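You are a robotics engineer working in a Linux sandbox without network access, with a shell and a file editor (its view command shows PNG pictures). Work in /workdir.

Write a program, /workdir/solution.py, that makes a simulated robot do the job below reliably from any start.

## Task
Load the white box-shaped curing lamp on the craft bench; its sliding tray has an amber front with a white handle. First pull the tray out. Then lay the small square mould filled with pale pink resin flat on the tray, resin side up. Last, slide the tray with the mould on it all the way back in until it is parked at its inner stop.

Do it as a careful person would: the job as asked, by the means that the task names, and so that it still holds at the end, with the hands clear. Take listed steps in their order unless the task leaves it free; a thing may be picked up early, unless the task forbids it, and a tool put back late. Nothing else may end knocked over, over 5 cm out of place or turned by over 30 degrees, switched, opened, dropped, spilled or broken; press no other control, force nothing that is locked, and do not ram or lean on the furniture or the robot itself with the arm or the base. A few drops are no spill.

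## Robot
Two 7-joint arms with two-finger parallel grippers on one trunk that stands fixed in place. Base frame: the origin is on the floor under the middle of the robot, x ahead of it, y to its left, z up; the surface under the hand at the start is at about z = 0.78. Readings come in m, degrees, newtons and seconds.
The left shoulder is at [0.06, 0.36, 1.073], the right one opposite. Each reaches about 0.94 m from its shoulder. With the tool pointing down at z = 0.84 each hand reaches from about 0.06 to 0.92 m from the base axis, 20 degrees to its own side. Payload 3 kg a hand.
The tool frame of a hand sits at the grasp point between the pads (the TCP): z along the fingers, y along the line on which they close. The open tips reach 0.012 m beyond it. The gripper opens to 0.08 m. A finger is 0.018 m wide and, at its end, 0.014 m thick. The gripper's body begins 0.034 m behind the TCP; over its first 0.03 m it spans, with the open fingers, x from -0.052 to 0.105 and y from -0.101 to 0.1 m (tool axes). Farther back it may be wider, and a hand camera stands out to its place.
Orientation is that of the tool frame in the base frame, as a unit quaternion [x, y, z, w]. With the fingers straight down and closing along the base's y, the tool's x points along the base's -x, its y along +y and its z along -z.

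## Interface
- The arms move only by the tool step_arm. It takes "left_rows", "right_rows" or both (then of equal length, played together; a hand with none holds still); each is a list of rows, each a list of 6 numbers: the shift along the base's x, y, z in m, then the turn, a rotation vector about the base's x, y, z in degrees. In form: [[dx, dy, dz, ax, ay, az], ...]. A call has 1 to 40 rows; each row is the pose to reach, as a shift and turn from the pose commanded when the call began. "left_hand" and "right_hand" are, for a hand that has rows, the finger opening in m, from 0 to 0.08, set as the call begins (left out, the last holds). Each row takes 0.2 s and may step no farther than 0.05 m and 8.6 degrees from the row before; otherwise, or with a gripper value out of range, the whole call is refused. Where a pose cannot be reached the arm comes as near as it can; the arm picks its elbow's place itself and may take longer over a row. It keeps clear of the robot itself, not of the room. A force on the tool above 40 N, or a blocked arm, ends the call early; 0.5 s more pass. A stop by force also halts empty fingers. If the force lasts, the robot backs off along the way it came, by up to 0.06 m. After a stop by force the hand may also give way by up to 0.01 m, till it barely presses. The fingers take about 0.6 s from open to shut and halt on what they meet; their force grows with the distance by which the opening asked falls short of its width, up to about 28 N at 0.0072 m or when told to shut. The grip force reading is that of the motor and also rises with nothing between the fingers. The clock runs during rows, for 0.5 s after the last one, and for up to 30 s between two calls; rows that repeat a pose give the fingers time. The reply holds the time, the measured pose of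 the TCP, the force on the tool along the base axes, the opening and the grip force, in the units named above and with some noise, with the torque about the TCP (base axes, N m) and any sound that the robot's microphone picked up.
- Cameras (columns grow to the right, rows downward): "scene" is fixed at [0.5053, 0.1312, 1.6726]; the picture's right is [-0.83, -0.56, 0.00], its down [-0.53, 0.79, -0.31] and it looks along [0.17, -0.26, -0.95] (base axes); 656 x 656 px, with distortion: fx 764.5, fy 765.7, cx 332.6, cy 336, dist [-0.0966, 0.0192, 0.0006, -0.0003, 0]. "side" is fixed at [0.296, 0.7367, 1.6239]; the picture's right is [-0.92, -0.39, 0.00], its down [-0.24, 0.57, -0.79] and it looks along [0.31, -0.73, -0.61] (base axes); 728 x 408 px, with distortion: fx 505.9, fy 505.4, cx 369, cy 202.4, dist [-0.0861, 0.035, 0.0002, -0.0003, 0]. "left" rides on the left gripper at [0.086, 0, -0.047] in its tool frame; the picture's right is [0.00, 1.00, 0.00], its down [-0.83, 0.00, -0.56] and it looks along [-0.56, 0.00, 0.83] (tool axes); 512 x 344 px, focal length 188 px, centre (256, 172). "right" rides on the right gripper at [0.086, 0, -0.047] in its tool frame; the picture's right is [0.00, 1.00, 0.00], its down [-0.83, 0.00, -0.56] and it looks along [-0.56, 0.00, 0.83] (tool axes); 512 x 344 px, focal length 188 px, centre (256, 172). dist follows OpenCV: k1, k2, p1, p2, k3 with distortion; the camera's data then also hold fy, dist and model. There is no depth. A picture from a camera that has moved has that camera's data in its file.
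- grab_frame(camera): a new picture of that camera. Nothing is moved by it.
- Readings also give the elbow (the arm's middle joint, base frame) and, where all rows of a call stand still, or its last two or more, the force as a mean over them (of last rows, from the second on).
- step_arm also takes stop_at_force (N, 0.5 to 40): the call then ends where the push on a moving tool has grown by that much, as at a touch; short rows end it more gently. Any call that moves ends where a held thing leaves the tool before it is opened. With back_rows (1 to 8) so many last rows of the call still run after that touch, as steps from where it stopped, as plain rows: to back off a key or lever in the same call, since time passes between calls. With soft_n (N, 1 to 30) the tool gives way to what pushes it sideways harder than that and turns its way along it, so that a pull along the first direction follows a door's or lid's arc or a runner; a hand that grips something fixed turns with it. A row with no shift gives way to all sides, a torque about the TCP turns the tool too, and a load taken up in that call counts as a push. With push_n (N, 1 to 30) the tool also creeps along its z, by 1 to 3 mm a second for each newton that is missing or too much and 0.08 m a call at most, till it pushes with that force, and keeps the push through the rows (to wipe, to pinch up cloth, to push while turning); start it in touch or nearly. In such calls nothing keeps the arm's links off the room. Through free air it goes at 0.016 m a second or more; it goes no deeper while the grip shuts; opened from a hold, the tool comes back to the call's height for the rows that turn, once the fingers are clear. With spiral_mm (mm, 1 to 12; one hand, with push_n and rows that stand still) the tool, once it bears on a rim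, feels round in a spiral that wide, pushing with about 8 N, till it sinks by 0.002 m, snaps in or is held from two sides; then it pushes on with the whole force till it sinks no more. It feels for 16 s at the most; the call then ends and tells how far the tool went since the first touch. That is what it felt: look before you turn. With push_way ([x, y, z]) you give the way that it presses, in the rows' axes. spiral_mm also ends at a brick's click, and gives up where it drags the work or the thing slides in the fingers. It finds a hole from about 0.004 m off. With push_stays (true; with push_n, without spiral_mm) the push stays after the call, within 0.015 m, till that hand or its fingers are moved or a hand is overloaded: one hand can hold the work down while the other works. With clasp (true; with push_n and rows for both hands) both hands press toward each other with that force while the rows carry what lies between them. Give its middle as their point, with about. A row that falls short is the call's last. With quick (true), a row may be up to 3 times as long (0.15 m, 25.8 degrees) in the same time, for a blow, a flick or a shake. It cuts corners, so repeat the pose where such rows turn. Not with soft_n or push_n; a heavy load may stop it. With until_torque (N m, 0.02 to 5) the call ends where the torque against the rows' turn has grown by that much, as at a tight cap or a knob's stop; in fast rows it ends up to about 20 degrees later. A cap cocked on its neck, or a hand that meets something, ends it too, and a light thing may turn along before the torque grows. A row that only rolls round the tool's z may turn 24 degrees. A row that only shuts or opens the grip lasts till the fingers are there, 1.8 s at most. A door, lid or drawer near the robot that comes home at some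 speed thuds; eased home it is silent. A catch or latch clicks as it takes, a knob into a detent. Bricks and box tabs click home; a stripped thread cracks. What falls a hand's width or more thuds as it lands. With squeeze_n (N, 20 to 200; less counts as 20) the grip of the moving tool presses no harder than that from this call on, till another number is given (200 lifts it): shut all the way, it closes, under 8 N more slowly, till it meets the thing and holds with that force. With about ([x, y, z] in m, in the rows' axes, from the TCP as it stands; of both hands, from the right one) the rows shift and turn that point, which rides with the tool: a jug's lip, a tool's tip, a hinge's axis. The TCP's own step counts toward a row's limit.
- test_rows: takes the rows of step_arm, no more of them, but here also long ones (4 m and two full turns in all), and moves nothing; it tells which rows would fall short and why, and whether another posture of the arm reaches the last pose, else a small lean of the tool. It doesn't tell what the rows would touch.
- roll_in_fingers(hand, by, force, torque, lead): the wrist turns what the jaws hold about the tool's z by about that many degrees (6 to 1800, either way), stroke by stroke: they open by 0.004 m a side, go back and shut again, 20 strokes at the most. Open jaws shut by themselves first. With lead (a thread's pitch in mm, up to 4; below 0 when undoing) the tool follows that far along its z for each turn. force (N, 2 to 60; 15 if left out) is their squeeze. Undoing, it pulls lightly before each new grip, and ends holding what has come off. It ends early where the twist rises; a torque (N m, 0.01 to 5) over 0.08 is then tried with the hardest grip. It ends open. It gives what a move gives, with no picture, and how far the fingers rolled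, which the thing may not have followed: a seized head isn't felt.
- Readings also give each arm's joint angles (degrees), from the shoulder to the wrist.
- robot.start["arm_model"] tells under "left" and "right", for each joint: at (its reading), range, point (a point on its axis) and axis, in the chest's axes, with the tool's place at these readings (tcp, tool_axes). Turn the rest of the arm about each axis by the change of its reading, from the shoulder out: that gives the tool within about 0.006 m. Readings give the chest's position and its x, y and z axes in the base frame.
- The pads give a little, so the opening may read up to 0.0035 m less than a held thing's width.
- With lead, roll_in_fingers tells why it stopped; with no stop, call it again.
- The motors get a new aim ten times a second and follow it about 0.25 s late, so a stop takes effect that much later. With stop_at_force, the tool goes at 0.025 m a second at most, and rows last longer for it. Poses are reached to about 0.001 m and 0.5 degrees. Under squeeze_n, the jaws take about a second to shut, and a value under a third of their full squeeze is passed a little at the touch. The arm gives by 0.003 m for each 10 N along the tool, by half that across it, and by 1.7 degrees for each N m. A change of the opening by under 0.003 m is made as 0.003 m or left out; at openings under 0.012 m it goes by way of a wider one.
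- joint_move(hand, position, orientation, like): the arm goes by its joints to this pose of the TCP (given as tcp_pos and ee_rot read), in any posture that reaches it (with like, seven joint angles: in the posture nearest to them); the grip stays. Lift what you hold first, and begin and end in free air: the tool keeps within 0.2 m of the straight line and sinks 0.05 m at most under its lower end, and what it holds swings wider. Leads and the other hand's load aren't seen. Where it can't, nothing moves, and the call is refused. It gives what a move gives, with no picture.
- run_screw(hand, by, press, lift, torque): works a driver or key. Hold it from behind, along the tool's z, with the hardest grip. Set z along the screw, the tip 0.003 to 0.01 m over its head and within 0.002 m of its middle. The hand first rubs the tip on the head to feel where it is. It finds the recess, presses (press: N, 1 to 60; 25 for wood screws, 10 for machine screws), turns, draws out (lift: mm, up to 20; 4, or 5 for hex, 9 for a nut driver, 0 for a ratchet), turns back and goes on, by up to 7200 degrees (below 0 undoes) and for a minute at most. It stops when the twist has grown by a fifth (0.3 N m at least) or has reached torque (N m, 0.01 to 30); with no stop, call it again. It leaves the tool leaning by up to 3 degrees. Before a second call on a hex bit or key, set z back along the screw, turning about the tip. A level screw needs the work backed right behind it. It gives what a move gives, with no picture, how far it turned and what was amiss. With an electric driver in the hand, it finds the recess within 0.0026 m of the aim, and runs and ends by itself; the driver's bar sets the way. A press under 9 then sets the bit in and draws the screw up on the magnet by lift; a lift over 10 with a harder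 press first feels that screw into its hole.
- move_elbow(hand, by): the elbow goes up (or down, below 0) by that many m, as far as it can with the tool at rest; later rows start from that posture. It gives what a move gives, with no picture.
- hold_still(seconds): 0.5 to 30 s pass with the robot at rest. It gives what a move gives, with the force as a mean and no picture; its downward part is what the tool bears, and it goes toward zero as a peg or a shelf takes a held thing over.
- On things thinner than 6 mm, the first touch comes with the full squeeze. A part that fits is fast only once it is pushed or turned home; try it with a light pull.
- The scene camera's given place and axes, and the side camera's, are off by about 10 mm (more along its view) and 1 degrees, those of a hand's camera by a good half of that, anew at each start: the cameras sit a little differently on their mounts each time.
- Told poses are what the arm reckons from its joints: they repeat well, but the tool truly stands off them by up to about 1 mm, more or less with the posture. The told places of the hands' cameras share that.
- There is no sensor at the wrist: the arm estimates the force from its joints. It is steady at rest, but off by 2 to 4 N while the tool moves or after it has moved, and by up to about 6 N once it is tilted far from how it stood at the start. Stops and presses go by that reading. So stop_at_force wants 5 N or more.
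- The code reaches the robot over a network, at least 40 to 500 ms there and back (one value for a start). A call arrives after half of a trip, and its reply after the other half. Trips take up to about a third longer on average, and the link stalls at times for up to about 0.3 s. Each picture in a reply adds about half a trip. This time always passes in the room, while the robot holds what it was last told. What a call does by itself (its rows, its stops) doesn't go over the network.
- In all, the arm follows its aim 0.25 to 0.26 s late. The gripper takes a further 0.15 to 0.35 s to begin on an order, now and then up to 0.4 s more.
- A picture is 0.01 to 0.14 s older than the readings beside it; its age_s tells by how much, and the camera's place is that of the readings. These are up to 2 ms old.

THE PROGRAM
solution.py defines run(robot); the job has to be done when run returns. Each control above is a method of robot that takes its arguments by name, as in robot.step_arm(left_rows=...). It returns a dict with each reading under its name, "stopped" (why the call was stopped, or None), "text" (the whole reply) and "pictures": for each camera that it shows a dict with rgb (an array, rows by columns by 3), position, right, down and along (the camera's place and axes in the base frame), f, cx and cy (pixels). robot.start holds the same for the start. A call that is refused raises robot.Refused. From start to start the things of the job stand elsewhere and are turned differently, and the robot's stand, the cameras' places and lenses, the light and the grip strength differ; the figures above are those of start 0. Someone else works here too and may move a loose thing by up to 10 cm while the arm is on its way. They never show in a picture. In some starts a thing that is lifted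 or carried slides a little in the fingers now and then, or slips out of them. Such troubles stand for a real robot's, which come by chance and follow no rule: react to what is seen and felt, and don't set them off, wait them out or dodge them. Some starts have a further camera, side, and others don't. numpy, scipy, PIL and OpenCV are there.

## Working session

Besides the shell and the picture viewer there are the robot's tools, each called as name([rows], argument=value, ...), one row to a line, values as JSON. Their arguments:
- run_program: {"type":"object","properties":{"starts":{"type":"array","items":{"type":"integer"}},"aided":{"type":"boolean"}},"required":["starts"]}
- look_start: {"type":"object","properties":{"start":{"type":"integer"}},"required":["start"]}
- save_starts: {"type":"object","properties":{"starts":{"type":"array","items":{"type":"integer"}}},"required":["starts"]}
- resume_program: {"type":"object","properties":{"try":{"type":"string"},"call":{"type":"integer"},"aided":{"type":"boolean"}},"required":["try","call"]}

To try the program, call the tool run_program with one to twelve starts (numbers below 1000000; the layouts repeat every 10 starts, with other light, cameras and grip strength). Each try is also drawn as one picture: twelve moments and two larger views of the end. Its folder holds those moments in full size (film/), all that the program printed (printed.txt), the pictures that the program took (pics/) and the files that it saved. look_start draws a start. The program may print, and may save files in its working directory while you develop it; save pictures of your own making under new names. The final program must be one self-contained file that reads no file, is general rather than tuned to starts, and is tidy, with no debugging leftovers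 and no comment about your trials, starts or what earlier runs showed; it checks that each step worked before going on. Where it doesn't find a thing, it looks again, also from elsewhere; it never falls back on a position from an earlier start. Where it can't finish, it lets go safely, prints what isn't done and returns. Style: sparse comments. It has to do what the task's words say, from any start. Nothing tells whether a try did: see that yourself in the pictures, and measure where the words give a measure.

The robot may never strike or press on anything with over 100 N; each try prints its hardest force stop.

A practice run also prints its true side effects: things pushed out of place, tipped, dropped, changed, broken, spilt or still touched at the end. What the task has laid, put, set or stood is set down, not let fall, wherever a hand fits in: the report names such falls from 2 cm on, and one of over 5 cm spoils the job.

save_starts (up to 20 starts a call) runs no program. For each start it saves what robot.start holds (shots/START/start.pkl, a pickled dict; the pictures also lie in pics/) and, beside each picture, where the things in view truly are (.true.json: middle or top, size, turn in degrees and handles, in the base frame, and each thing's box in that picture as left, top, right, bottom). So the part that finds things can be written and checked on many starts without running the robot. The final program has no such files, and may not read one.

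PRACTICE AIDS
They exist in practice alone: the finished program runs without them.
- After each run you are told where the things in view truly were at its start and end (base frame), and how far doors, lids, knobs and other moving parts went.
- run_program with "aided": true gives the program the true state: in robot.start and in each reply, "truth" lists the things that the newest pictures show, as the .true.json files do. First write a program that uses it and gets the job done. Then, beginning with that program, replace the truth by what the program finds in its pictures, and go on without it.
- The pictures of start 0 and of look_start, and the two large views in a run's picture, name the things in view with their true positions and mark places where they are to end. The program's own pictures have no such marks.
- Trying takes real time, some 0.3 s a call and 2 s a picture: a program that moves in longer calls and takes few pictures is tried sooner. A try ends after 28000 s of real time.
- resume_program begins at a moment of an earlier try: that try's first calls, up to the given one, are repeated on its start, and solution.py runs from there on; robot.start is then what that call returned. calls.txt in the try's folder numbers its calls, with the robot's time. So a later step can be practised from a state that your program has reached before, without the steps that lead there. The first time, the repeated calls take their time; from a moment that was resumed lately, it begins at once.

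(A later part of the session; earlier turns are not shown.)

View /tmp/a.png

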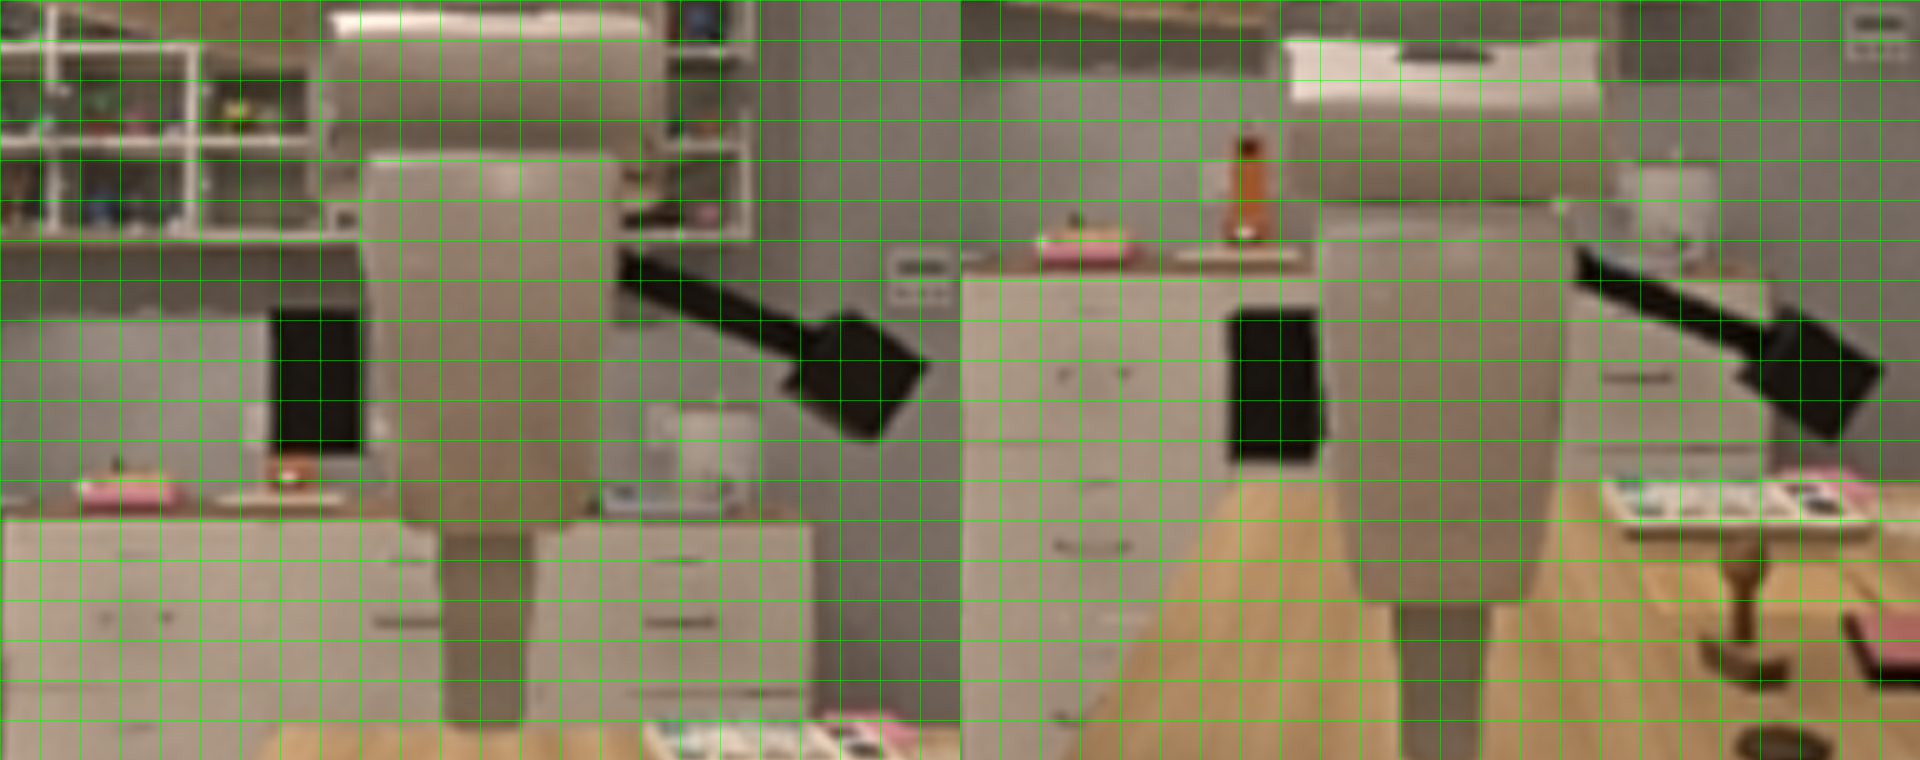

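View /tmp/b.png

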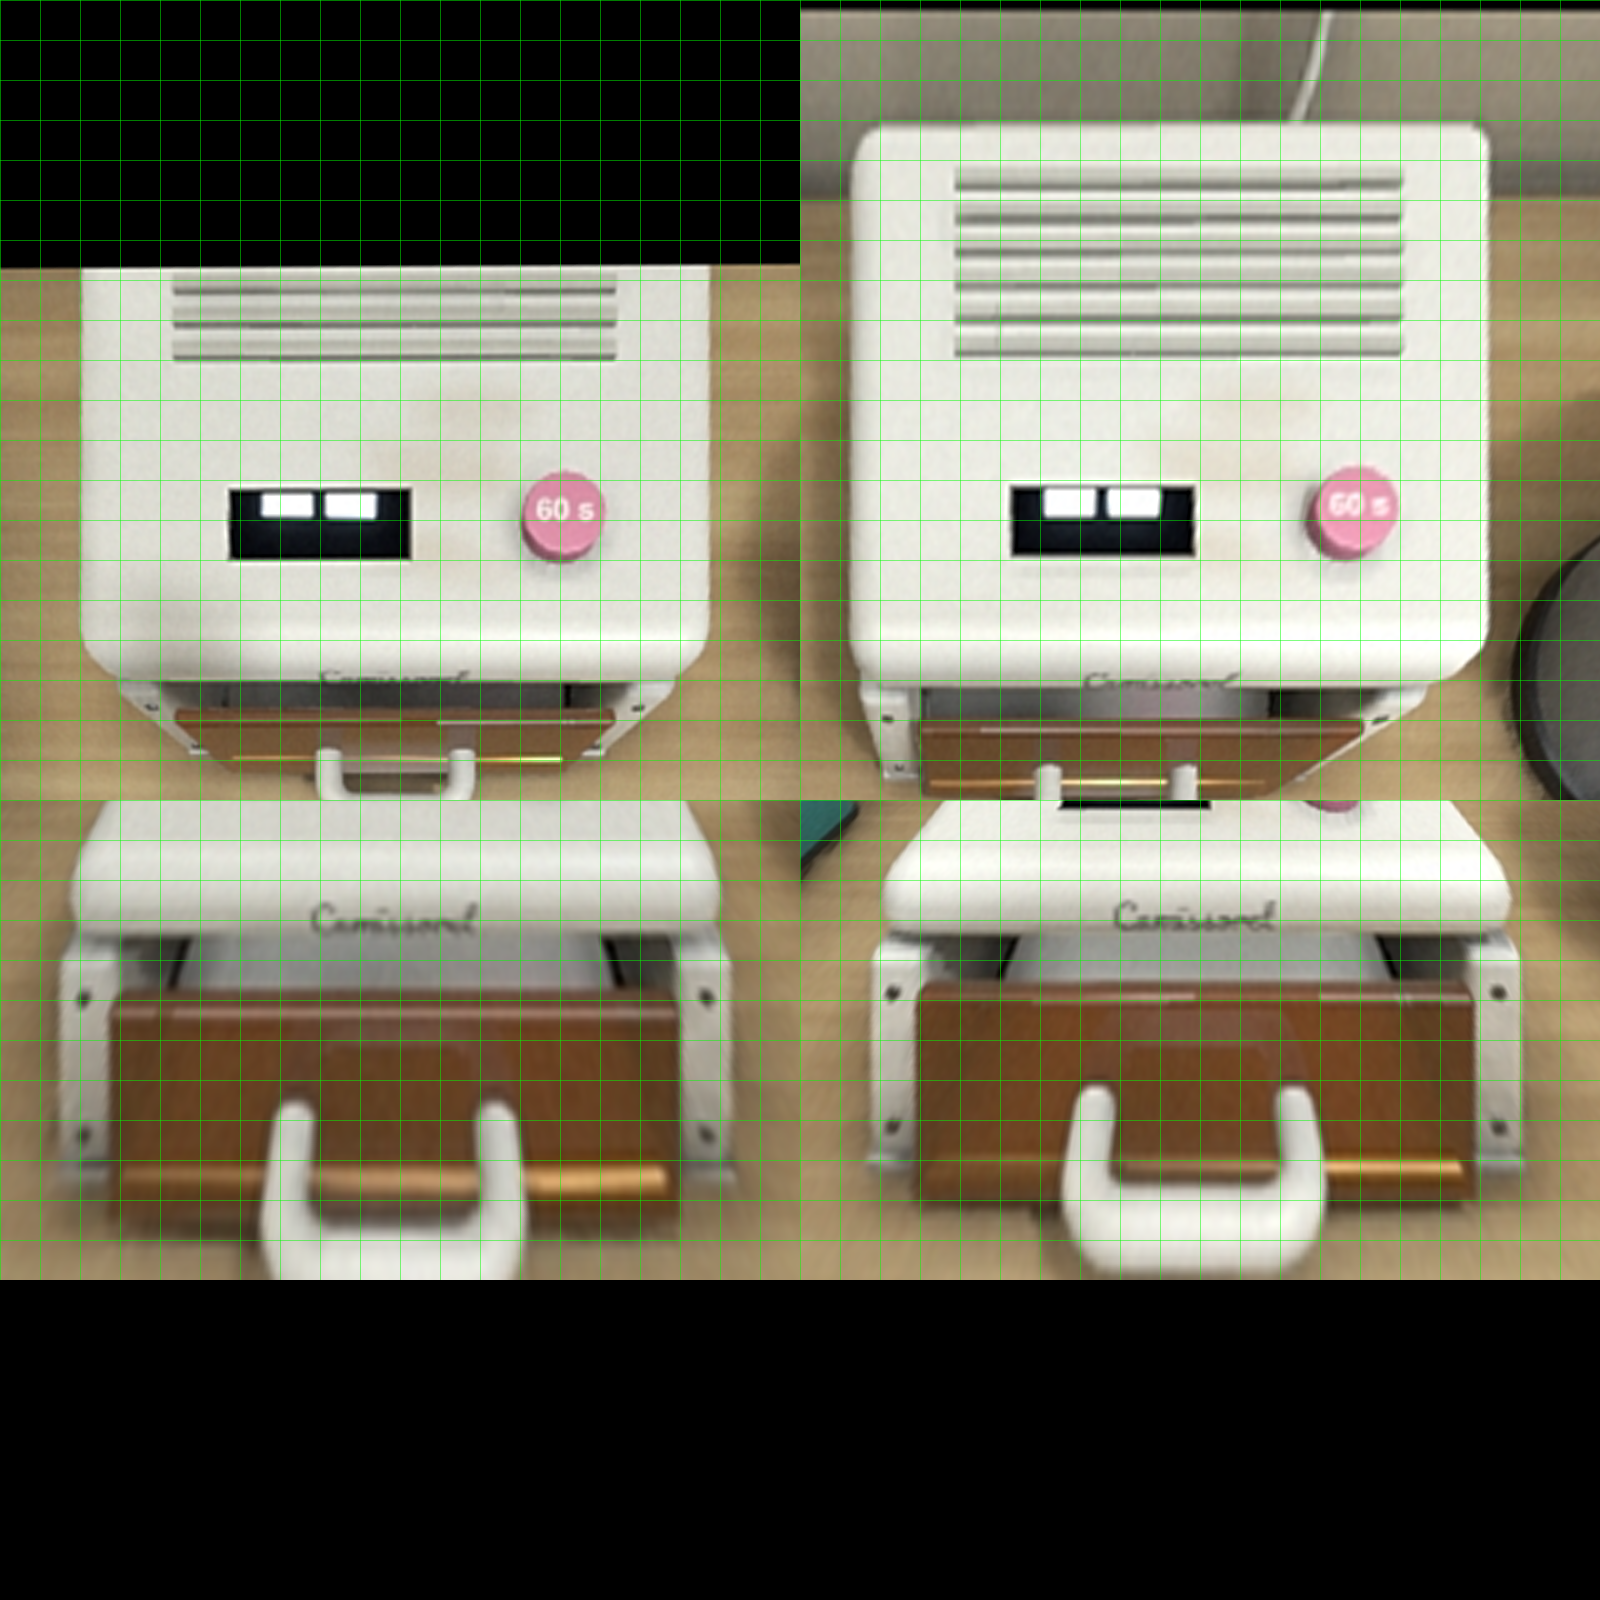

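```bash
cd /workdir; cat > dev/aided.py <<'E'
import numpy as np, cv2, pickle
from scipy.spatial.transform import Rotation as Rot
np.set_printoptions(precision=4,suppress=True,linewidth=160)
def frame(tilt,yaw=0.0):
    a=np.radians(tilt)
    z=np.array([np.sin(a),0,-np.cos(a)]); x=np.array([np.cos(a),0,np.sin(a)])
    return Rot.from_euler('z',yaw,degrees=True)*Rot.from_matrix(np.c_[x,np.cross(z,x),z])
class A:
    def __init__(s,robot,hand):
        s.r=robot;s.h=hand;s.last=robot.start;s.shots=[];s.truth={}
        s.note(robot.start)
    def note(s,r):
        for t in r.get('truth') or []: s.truth[t['name']]=t
    @property
    def p(s): return np.array(s.last[s.h+'_tcp_pos'])
    @property
    def R(s): return Rot.from_quat(s.last[s.h+'_ee_rot'])
    def rows(s,p,R=None,step=0.04):
        d=np.array(p)-s.p; w=np.zeros(3) if R is None else (R*s.R.inv()).as_rotvec(degrees=True)
        n=int(max(1,np.ceil(np.linalg.norm(d)/step),np.ceil(np.linalg.norm(w)/8)))
        return [list(map(float,np.r_[d,w]*k/n)) for k in range(1,n+1)]
    def go(s,p,R=None,step=0.04,grip=None,**k):
        k[s.h+'_rows']=s.rows(p,R,step)
        if grip is not None: k[s.h+'_hand']=grip
        s.last=s.r.step_arm(**k); s.show(); return s.last
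    def grip(s,g,**k):
        k[s.h+'_rows']=[[0]*6]*5; k[s.h+'_hand']=g
        s.last=s.r.step_arm(**k); s.show()
    def show(s):
        l=s.last; s.note(l); m=s.truth['filled resin mould']
        print(l['clock'],s.p,'F',l[s.h+'_force'],'gap',l[s.h+'_finger_gap'],l[s.h+'_finger_force'],'q',np.round(l[s.h+'_joint angles']).astype(int),'M',m['centre'],m['yaw'],m['tilt'],l['stopped'] or '', [x for x in l['text'].split('\n') if 'sound' in x or 'heard' in x] or '')
    def shot(s,tag,cam=None):
        c=cam or s.h
        g=s.r.grab_frame(camera=c); s.note(g)
        s.shots.append(dict(cam=c,tag=tag,pic=g['pictures'][c],state={k:v for k,v in s.last.items() if k not in('pictures','truth')},truth=dict(s.truth)))
        pickle.dump(s.shots,open('shots.pkl','wb'))
        print('  shot',tag)
def run(robot):
    a=A(robot,'right'); b=A(robot,'left')
    b.go([0.45,0.42,1.08]); a.last=b.last
    H=np.array(a.truth['curing tray']['handles'][0])
    a.go([0.55,-0.25,1.02],frame(0,-90))
    a.go(H+[-0.24,0,0.17],frame(40)); a.shot('survey')
    a.go(H+[-0.14,0.08,0.10],frame(45,-22)); a.shot('cal')
    a.go(H+[-0.14,-0.08,0.10],frame(45,30)); a.shot('cal')
    a.go(H+[-0.07,0,0.09],frame(25,0)); a.shot('cal')
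    a.go(H+[-0.10,0,0.06],frame(50,0)); a.shot('cal')
    H=np.array(a.truth['curing tray']['handles'][0])
    a.go(H+[-0.03,0,0.04],frame(38)); a.shot('pre')
    a.go(H+[0.004,0,0.002],frame(38),step=0.01); a.shot('at')
    a.grip(0.0); a.shot('grip')
    a.go(a.p+[-0.06,0,0],step=0.01); a.shot('half')
    a.go(a.p+[-0.055,0,0],step=0.01); a.shot('out')
    a.grip(0.08)
    a.go(a.p+[-0.03,0,0.04],step=0.02); a.shot('open')
    a.go(a.p+[0.02,0,0.07],frame(45)); a.shot('open')
    print(a.truth['curing tray'],a.truth.get('uv lamp'))
    Ho=np.array(a.truth['curing tray']['handles'][0])
    for tilt,tx in ((15,0.098),(20,0.100),(25,0.104),(30,0.110),(35,0.116)):
        t=robot.test_rows(right_rows=a.rows(Ho+[tx+0.004,0,-0.005],frame(tilt)))
        print(tilt,t['text'],{k:v for k,v in t.items() if k not in('text','truth')})
        if 'every row' in t['text']: break
    off=min(0.008,tx-0.096)
    a.go([0.55,-0.1,1.0],frame(30)); a.shot('msurvey'); a.shot('msurvey','scene')
    for attempt in range(4):
        for h,back in ((0.10,0.06),(0.045,0.045),(0.035,0.0)):
            m=a.truth['filled resin mould']; M=np.array(m['centre']); yaw=(m['yaw']+55)%90-55
            f=np.array([np.cos(np.radians(yaw)),np.sin(np.radians(yaw)),0])
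            a.go(M+f*(off-back)+[0,0,h],frame(tilt,yaw),grip=0.08); a.shot('mould')
        if np.linalg.norm(np.array(a.truth['filled resin mould']['centre'])-M)>0.004: continue
        t=np.radians(tilt); zg=0.78+0.012*np.cos(t)+0.009*np.sin(t)+0.002
        a.go(np.r_[(M+f*off)[:2],zg],frame(tilt,yaw),step=0.006,stop_at_force=6); a.shot('astride')
        a.grip(0.0,squeeze_n=20); a.shot('held')
        if a.last['right_finger_gap']<0.04: a.grip(0.08); a.go(a.p+[0,0,0.05]); continue
        ok=True
        for p,R,st,tag in ((a.p+[0,0,0.025],None,0.008,'lifted'),(np.r_[Ho[0]-0.07,Ho[1],zg+0.025],frame(tilt),0.02,'near'),(np.r_[Ho[0]-0.055,Ho[1],zg+0.06],frame(tilt),0.015,'high'),(np.r_[Ho[0]+tx,Ho[1],zg+0.06],frame(tilt),0.02,'over'),(np.r_[Ho[0]+tx,Ho[1],zg+0.02],frame(tilt),0.01,'low')):
            r=a.go(p,R,st); a.shot(tag)
            if r['stopped'] or r['right_finger_gap']<0.04: ok=False; print(r['text']); break
        if ok: break
        a.grip(0.08); a.go(a.p+[0,0,0.08]); a.shot('lost')
    a.go(np.r_[Ho[0]+tx,Ho[1],zg+0.0095],frame(tilt),0.002,stop_at_force=5); a.shot('down')
    a.grip(0.07); a.shot('released')
    a.go(a.p+[0,0,0.055],step=0.015); a.shot('placed')
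    a.go(Ho+[0.03,0,0.07],frame(38),grip=0.08); a.shot('placed')
    a.go(Ho+[-0.03,0,0.06],frame(38)); a.shot('placed')
    Ho=np.array(a.truth['curing tray']['handles'][0]); now=a.truth['curing tray']['now']
    a.go(Ho+[-0.02,0,0.028],frame(38))
    a.go(Ho+[0.004,0,0.002],frame(38),step=0.01); a.grip(0.0); a.shot('regrip')
    a.go(a.p+[now-0.005,0,0],step=0.008); a.shot('push')
    for k in range(4):
        a.go(a.p+[0.002,0,0]); a.shot('push'); print(a.truth['curing tray']['now'],a.truth['uv lamp']['centre'])
    a.grip(0.08)
    a.go(a.p+[-0.03,0,0.04],step=0.02); a.shot('shut')
    a.go(a.p+[-0.07,0,0.02],frame(50)); a.shot('shut')
    a.go(a.p+[-0.1,-0.05,0.1],frame(30))
E
cp dev/aided.py solution.py
```

```text
(no output)
```

run_program(starts=[0,1], aided=true)

```text
start 0: the program ran to its end; ended at 108 s after 83 calls; force stops 0; side effects: none; picture: runs/004_start0/film.png
truly, at the start (base frame, m): curing tray middle [0.944, -0.05, 0.797], slid to 0.0 (shut 0.0, open 0.115); filled resin mould middle [0.625, -0.04, 0.785], turned -98.0 degrees; rubber stamp middle [0.695, -0.36, 0.812], turned -112.0 degrees; brooch middle [0.692, -0.27, 0.785], turned -90.0 degrees; bangle middle [0.74, -0.2, 0.786], turned -90.0 degrees; heart bead board middle [0.702, 0.175, 0.783], turned -76.0 degrees; ink pad middle [0.78, -0.38, 0.787], turned -81.0 degrees; label roll middle [0.688, 0.32, 0.805], turned -90.0 degrees; label roll middle [0.738, 0.268, 0.805], turned -90.0 degrees; fish bead board middle [0.722, 0.075, 0.783], turned -109.0 degrees; order card middle [0.74, -0.5, 0.78], turned -90.0 degrees; heat press heat dial middle [0.832, 0.176, 0.838], turned to 0.0 degrees (shut 0.0, open 180.0); ultrasonic cleaner start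 button middle [0.864, -0.328, 0.828], slid to -0.0 (shut 0.0, open 0.002); spent label roll middle [0.698, 0.388, 0.805], turned -90.0 degrees; calculator clear key middle [0.689, -0.616, 0.798], slid to -0.0 (shut 0.0, open 0.002); heat press switch middle [0.824, 0.315, 0.83], turned to -0.0 degrees (shut 0.0, open 20.0)
truly, at the end (base frame, m): curing tray middle [0.945, -0.048, 0.797], slid to 0.0 (shut 0.0, open 0.115); filled resin mould middle [0.978, -0.047, 0.794], turned -90.0 degrees; bangle middle [0.74, -0.2, 0.786], turned -90.0 degrees; brooch middle [0.692, -0.27, 0.785], turned -90.0 degrees; fish bead board middle [0.722, 0.075, 0.783], turned -109.0 degrees; uv lamp start button middle [0.945, -0.093, 0.865], slid to -0.0 (shut 0.0, open 0.002); rubber stamp middle [0.695, -0.36, 0.812], turned -112.0 degrees; ultrasonic cleaner start button middle [0.864, -0.328, 0.828], slid to -0.0 (shut 0.0, open 0.002); heart bead board middle [0.702, 0.175, 0.783], turned -76.0 degrees; heat press heat dial middle [0.832, 0.176, 0.838], turned to 0.0 degrees (shut 0.0, open 180.0); uv lamp middle [0.986, -0.048, 0.822], turned -91.0 degrees; ultrasonic cleaner lid middle [0.944, -0.3, 0.869], turned to -0.0 degrees (shut 0.0, open 100.0); ink pad middle [0.78, -0.38, 0.787], turned -81.0 degrees; ultrasonic cleaner middle [0.94, -0.3, 0.823], turned -90.0 degrees; spent label roll middle [0.698, 0.388, 0.805], turned -90.0 degrees; label roll middle [0.688, 0.32, 0.805], turned -90.0 degrees
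truly, parts that move: curing tray slides from 0 (shut) to 115 (open) mm: 0 at the start, 0 to 113.4 on the way, 0 at the end; heat press heat dial turns from 0 (shut) to 180 (open) degrees: 0 at the start, 0 to 0 on the way, 0 at the end; ultrasonic cleaner start button slides from 0 (shut) to 2 (open) mm: -0 at the start, -0 to -0 on the way, -0 at the end; calculator clear key slides from 0 (shut) to 2 (open) mm: -0 at the start, -0 to -0 on the way, -0 at the end; heat press switch turns from 0 (shut) to 20 (open) degrees: -0 at the start, -0 to -0 on the way, -0 at the end; calculator one key slides from 0 (shut) to 2 (open) mm: -0 at the start, -0 to -0 on the way, -0 at the end; calculator zero key slides from 0 (shut) to 2 (open) mm: -0 at the start, -0 to -0 on the way, -0 at the end; calculator four key slides from 0 (shut) to 2 (open) mm: -0 at the start, -0 to -0 on the way, -0 at the end
 0  
  shot down
75.0 [ 0.8716 -0.0476  0.8062] F [1.2, -1.9, 0.0] gap 0.07 0.0 q [  13   82   26   34  -44   46 -143] M [0.863, -0.047, 0.794] -90.0 0  
  shot released
77.4 [ 0.8714 -0.0477  0.8612] F [1.4, -1.7, -1.4] gap 0.07 0.0 q [  11   73   27   43  -44   47 -141] M [0.863, -0.047, 0.794] -90.0 0  
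  shot placed
79.5 [ 0.797 -0.047  0.88 ] F [1.1, -1.3, -0.9] gap 0.0799 0.1 q [  10   50   16   83  -67   24 -106] M [0.863, -0.047, 0.794] -90.0 0  
  shot placed
81.3 [ 0.7363 -0.0493  0.8694] F [1.1, -2.5, -3.0] gap 0.0799 0.1 q [ 13  42  11  97 -76  20 -92] M [0.863, -0.047, 0.794] -90.0 0  
  shot placed
83.2 [ 0.7467 -0.0476  0.8384] F [1.1, -3.1, -2.2] gap 0.0799 0.1 q [ 14  47  10  92 -77  19 -91] M [0.863, -0.047, 0.794] -90.0 0  
84.8 [ 0.772  -0.0487  0.8119] F [1.7, -3.4, -1.9] gap 0.0799 0.1 q [ 14  53  10  85 -76  19 -94] M [0.863, -0.047, 0.794] -90.0 0  
87.7 [ 0.7718 -0.0487  0.8119] F [1.6, -3.8, -1.9] gap 0.0591 18.6 q [ 14  53  10  85 -76  19 -94] M [0.863, -0.047, 0.794] -90.0 0  
  shot regrip
91.9 [ 0.8796 -0.0485  0.8119] F [-0.5, -4.8, -2.8] gap 0.0591 18.4 q [  11   76   20   48  -59   30 -125] M [0.971, -0.047, 0.794] -90.0 0  
  shot push
93.6 [ 0.8814 -0.0482  0.812 ] F [0.1, -4.4, -2.6] gap 0.0591 18.6 q [  11   77   20   46  -59   31 -126] M [0.973, -0.047, 0.794] -90.0 0  
  shot push
0.0036 [0.984, -0.049, 0.822]
95.2 [ 0.8835 -0.0483  0.812 ] F [-0.4, -4.1, -1.5] gap 0.0591 18.6 q [  12   77   21   45  -58   31 -126] M [0.975, -0.047, 0.794] -90.0 0  
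  shot push
0.0016 [0.984, -0.049, 0.822]
96.8 [ 0.8853 -0.0483  0.8122] F [-1.8, -3.7, -1.0] gap 0.0591 18.0 q [  12   78   21   44  -58   32 -127] M [0.977, -0.047, 0.794] -90.0 0  
  shot push
-0.0 [0.984, -0.049, 0.822]
98.5 [ 0.8868 -0.0475  0.8121] F [-2.9, -3.0, -0.4] gap 0.0591 18.5 q [  12   79   21   42  -57   32 -128] M [0.978, -0.047, 0.794] -90.0 0  
  shot push
-0.0 [0.986, -0.048, 0.822]
101.7 [ 0.8867 -0.0475  0.8121] F [0.8, -2.2, -0.6] gap 0.0799 0.2 q [  12   79   21   42  -58   32 -128] M [0.978, -0.047, 0.794] -90.0 0  
103.3 [ 0.8581 -0.048   0.851 ] F [2.2, -2.2, -1.0] gap 0.0799 0.1 q [  10   64   19   62  -61   28 -118] M [0.978, -0.047, 0.794] -90.0 0  
  shot shut
105.3 [ 0.7882 -0.0492  0.8728] F [1.7, -3.6, -2.4] gap 0.0799 0.0 q [ 22  48  -1  85 -92  15 -74] M [0.978, -0.047, 0.794] -90.0 0  
  shot shut
107.5 [ 0.6887 -0.0982  0.9708] F [1.5, -3.0, -1.2] gap 0.0799 0.1 q [   3   22   20  114  -47   24 -120] M [0.978, -0.047, 0.794] -90.0 0

start 1: the program ran to its end; ended at 78 s after 81 calls; force stops 0; side effects: none; picture: runs/004_start1/film.png
truly, at the start (base frame, m): curing tray middle [0.894, -0.1, 0.797], slid to 0.0 (shut 0.0, open 0.115); filled resin mould middle [0.574, -0.22, 0.785], turned -136.0 degrees; brooch middle [0.642, -0.32, 0.785], turned -90.0 degrees; rubber stamp middle [0.645, -0.41, 0.812], turned -112.0 degrees; bangle middle [0.69, -0.25, 0.786], turned -90.0 degrees; label roll middle [0.638, 0.27, 0.805], turned -90.0 degrees; heart bead board middle [0.652, 0.125, 0.783], turned -76.0 degrees; ink pad middle [0.73, -0.43, 0.787], turned -81.0 degrees; label roll middle [0.688, 0.218, 0.805], turned -90.0 degrees; ultrasonic cleaner start button middle [0.814, -0.378, 0.828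], slid to -0.0 (shut 0.0, open 0.002); spent label roll middle [0.648, 0.338, 0.805], turned -90.0 degrees; fish bead board middle [0.672, 0.025, 0.783], turned -109.0 degrees; heat press heat dial middle [0.782, 0.126, 0.838], turned to 0.0 degrees (shut 0.0, open 180.0); order card middle [0.69, -0.55, 0.78], turned -90.0 degrees; heat press switch middle [0.774, 0.265, 0.83], turned to -0.0 degrees (shut 0.0, open 20.0); ultrasonic cleaner lid middle [0.894, -0.35, 0.869], turned to -0.0 degrees (shut 0.0, open 100.0)
truly, at the end (base frame, m): curing tray middle [0.876, -0.102, 0.797], slid to 0.0573 (shut 0.0, open 0.115); filled resin mould middle [0.884, -0.099, 0.794], turned -90.0 degrees; curing tray bed top [0.897, -0.102, 0.789], turned -91.0 degrees; bangle middle [0.69, -0.25, 0.786], turned -90.0 degrees; brooch middle [0.642, -0.32, 0.785], turned -90.0 degrees; fish bead board middle [0.672, 0.025, 0.783], turned -109.0 degrees; rubber stamp middle [0.645, -0.41, 0.812], turned -112.0 degrees; ultrasonic cleaner start button middle [0.814, -0.378, 0.828], slid to -0.0 (shut 0.0, open 0.002); uv lamp start button middle [0.934, -0.147, 0.865], slid to -0.0 (shut 0.0, open 0.002); heart bead board middle [0.652, 0.125, 0.783], turned -76.0 degrees; heat press heat dial middle [0.782, 0.126, 0.838], turned to 0.0 degrees (shut 0.0, open 180.0); spent label roll middle [0.648, 0.338, 0.805], turned -90.0 degrees; ink pad middle [0.73, -0.43, 0.787], turned -81.0 degrees; ultrasonic cleaner lid middle [0.894, -0.35, 0.869], turned to -0.0 degrees (shut 0.0, open 100.0); press lever middle [0.783, 0.53, 0.996], turned to -0.0 degrees (shut 0.0, open 32.0); pin back middle [0.66, 0.425, 0.786], turned -90.0 degrees
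truly, parts that move: curing tray slides from 0 (shut) to 115 (open) mm: 0 at the start, 0 to 72.4 on the way, 57.3 at the end; ultrasonic cleaner start button slides from 0 (shut) to 2 (open) mm: -0 at the start, -0 to -0 on the way, -0 at the end; heat press heat dial turns from 0 (shut) to 180 (open) degrees: 0 at the start, 0 to 0 on the way, 0 at the end; heat press switch turns from 0 (shut) to 20 (open) degrees: -0 at the start, -0 to -0 on the way, -0 at the end; ultrasonic cleaner lid turns from 0 (shut) to 100 (open) degrees: -0 at the start, -0 to -0 on the way, -0 at the end; press lever turns from 0 (shut) to 32 (open) degrees: -0 at the start, -0 to -0 on the way, -0 at the end; uv lamp start button slides from 0 (shut) to 2 (open) mm: -0 at the start, -0 to -0 on the way, -0 at the end
w's line, as far along as the tool got 
  shot down
56.3 [ 0.8152 -0.0987  0.8075] F [-1.3, -0.2, 3.3] gap 0.0702 0.0 q [  -2   65   33   67  -48   46 -138] M [0.814, -0.098, 0.794] -90.0 0  
  shot released
57.8 [ 0.815  -0.0988  0.8621] F [0.5, 1.5, 0.0] gap 0.0702 0.1 q [  -3   60   35   70  -46   49 -139] M [0.814, -0.098, 0.794] -90.0 0  
  shot placed
59.3 [ 0.7468 -0.0991  0.8806] F [-1.7, 2.6, 1.1] gap 0.08 0.2 q [  4  40  16  99 -80  19 -94] M [0.814, -0.098, 0.794] -90.0 0  
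  shot placed
60.4 [ 0.6876 -0.1     0.8698] F [0.5, 1.8, 1.6] gap 0.08 0.0 q [  7  33  13 110 -90  17 -80] M [0.814, -0.098, 0.794] -90.0 0  
  shot placed
61.6 [ 0.7223 -0.0987  0.8383] F [-2.0, 1.5, 2.4] gap 0.08 0.0 q [  7  42  13 101 -88  17 -84] M [0.814, -0.098, 0.794] -90.0 0  
63.0 [ 0.7474 -0.1005  0.8123] F [-2.7, 1.9, 2.7] gap 0.08 0.1 q [  8  48  12  94 -89  16 -84] M [0.815, -0.098, 0.794] -90.0 0  
65.8 [ 0.7473 -0.1007  0.812 ] F [-2.4, 1.8, 2.6] gap 0.0591 18.1 q [  8  48  12  94 -89  16 -84] M [0.815, -0.098, 0.794] -90.0 0  
  shot regrip
68.2 [ 0.8086 -0.1009  0.8114] F [-5.5, 1.1, 2.5] gap 0.0591 18.0 q [   5   57   16   81  -78   19 -101] M [0.875, -0.099, 0.794] -90.0 0  
  shot push
69.1 [ 0.8103 -0.1004  0.8112] F [-5.5, 0.3, 2.4] gap 0.0591 18.7 q [   5   57   16   80  -78   19 -101] M [0.877, -0.098, 0.794] -90.0 0  
  shot push
0.0628 [0.973, -0.103, 0.822]
70.0 [ 0.8123 -0.1     0.8116] F [-6.1, 0.6, 2.0] gap 0.0591 18.8 q [   5   57   16   80  -77   19 -102] M [0.879, -0.098, 0.794] -90.0 0  
  shot push
0.0611 [0.974, -0.102, 0.822]
71.0 [ 0.8144 -0.1003  0.8114] F [-5.6, 1.3, 1.7] gap 0.0591 18.7 q [   5   58   16   79  -77   19 -102] M [0.881, -0.098, 0.794] -90.0 0  
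  shot push
0.0595 [0.974, -0.102, 0.822]
71.9 [ 0.8163 -0.1001  0.8114] F [-5.8, 1.7, 1.9] gap 0.0591 18.8 q [   5   58   16   79  -76   20 -103] M [0.883, -0.098, 0.794] -90.0 0  
  shot push
0.0576 [0.974, -0.102, 0.822]
74.0 [ 0.817  -0.1007  0.8114] F [-2.5, 0.7, 1.5] gap 0.08 0.1 q [   4   58   16   79  -77   19 -102] M [0.884, -0.099, 0.794] -90.0 0  
75.4 [ 0.7865 -0.1004  0.8516] F [-2.4, 0.8, 4.3] gap 0.08 0.1 q [  3  49  18  89 -79  20 -98] M [0.884, -0.099, 0.794] -90.0 0  
  shot shut
76.7 [ 0.7171 -0.1004  0.8716] F [-2.0, -0.2, 1.9] gap 0.08 0.1 q [  11   36   10  104 -114   20  -56] M [0.884, -0.099, 0.794] -90.0 0  
  shot shut
78.3 [ 0.617  -0.151   0.9715] F [-0.8, 0.8, 1.2] gap 0.08 0.0 q [  -1    9   19  132  -49   16 -118] M [0.884, -0.099, 0.794] -90.0 0
```

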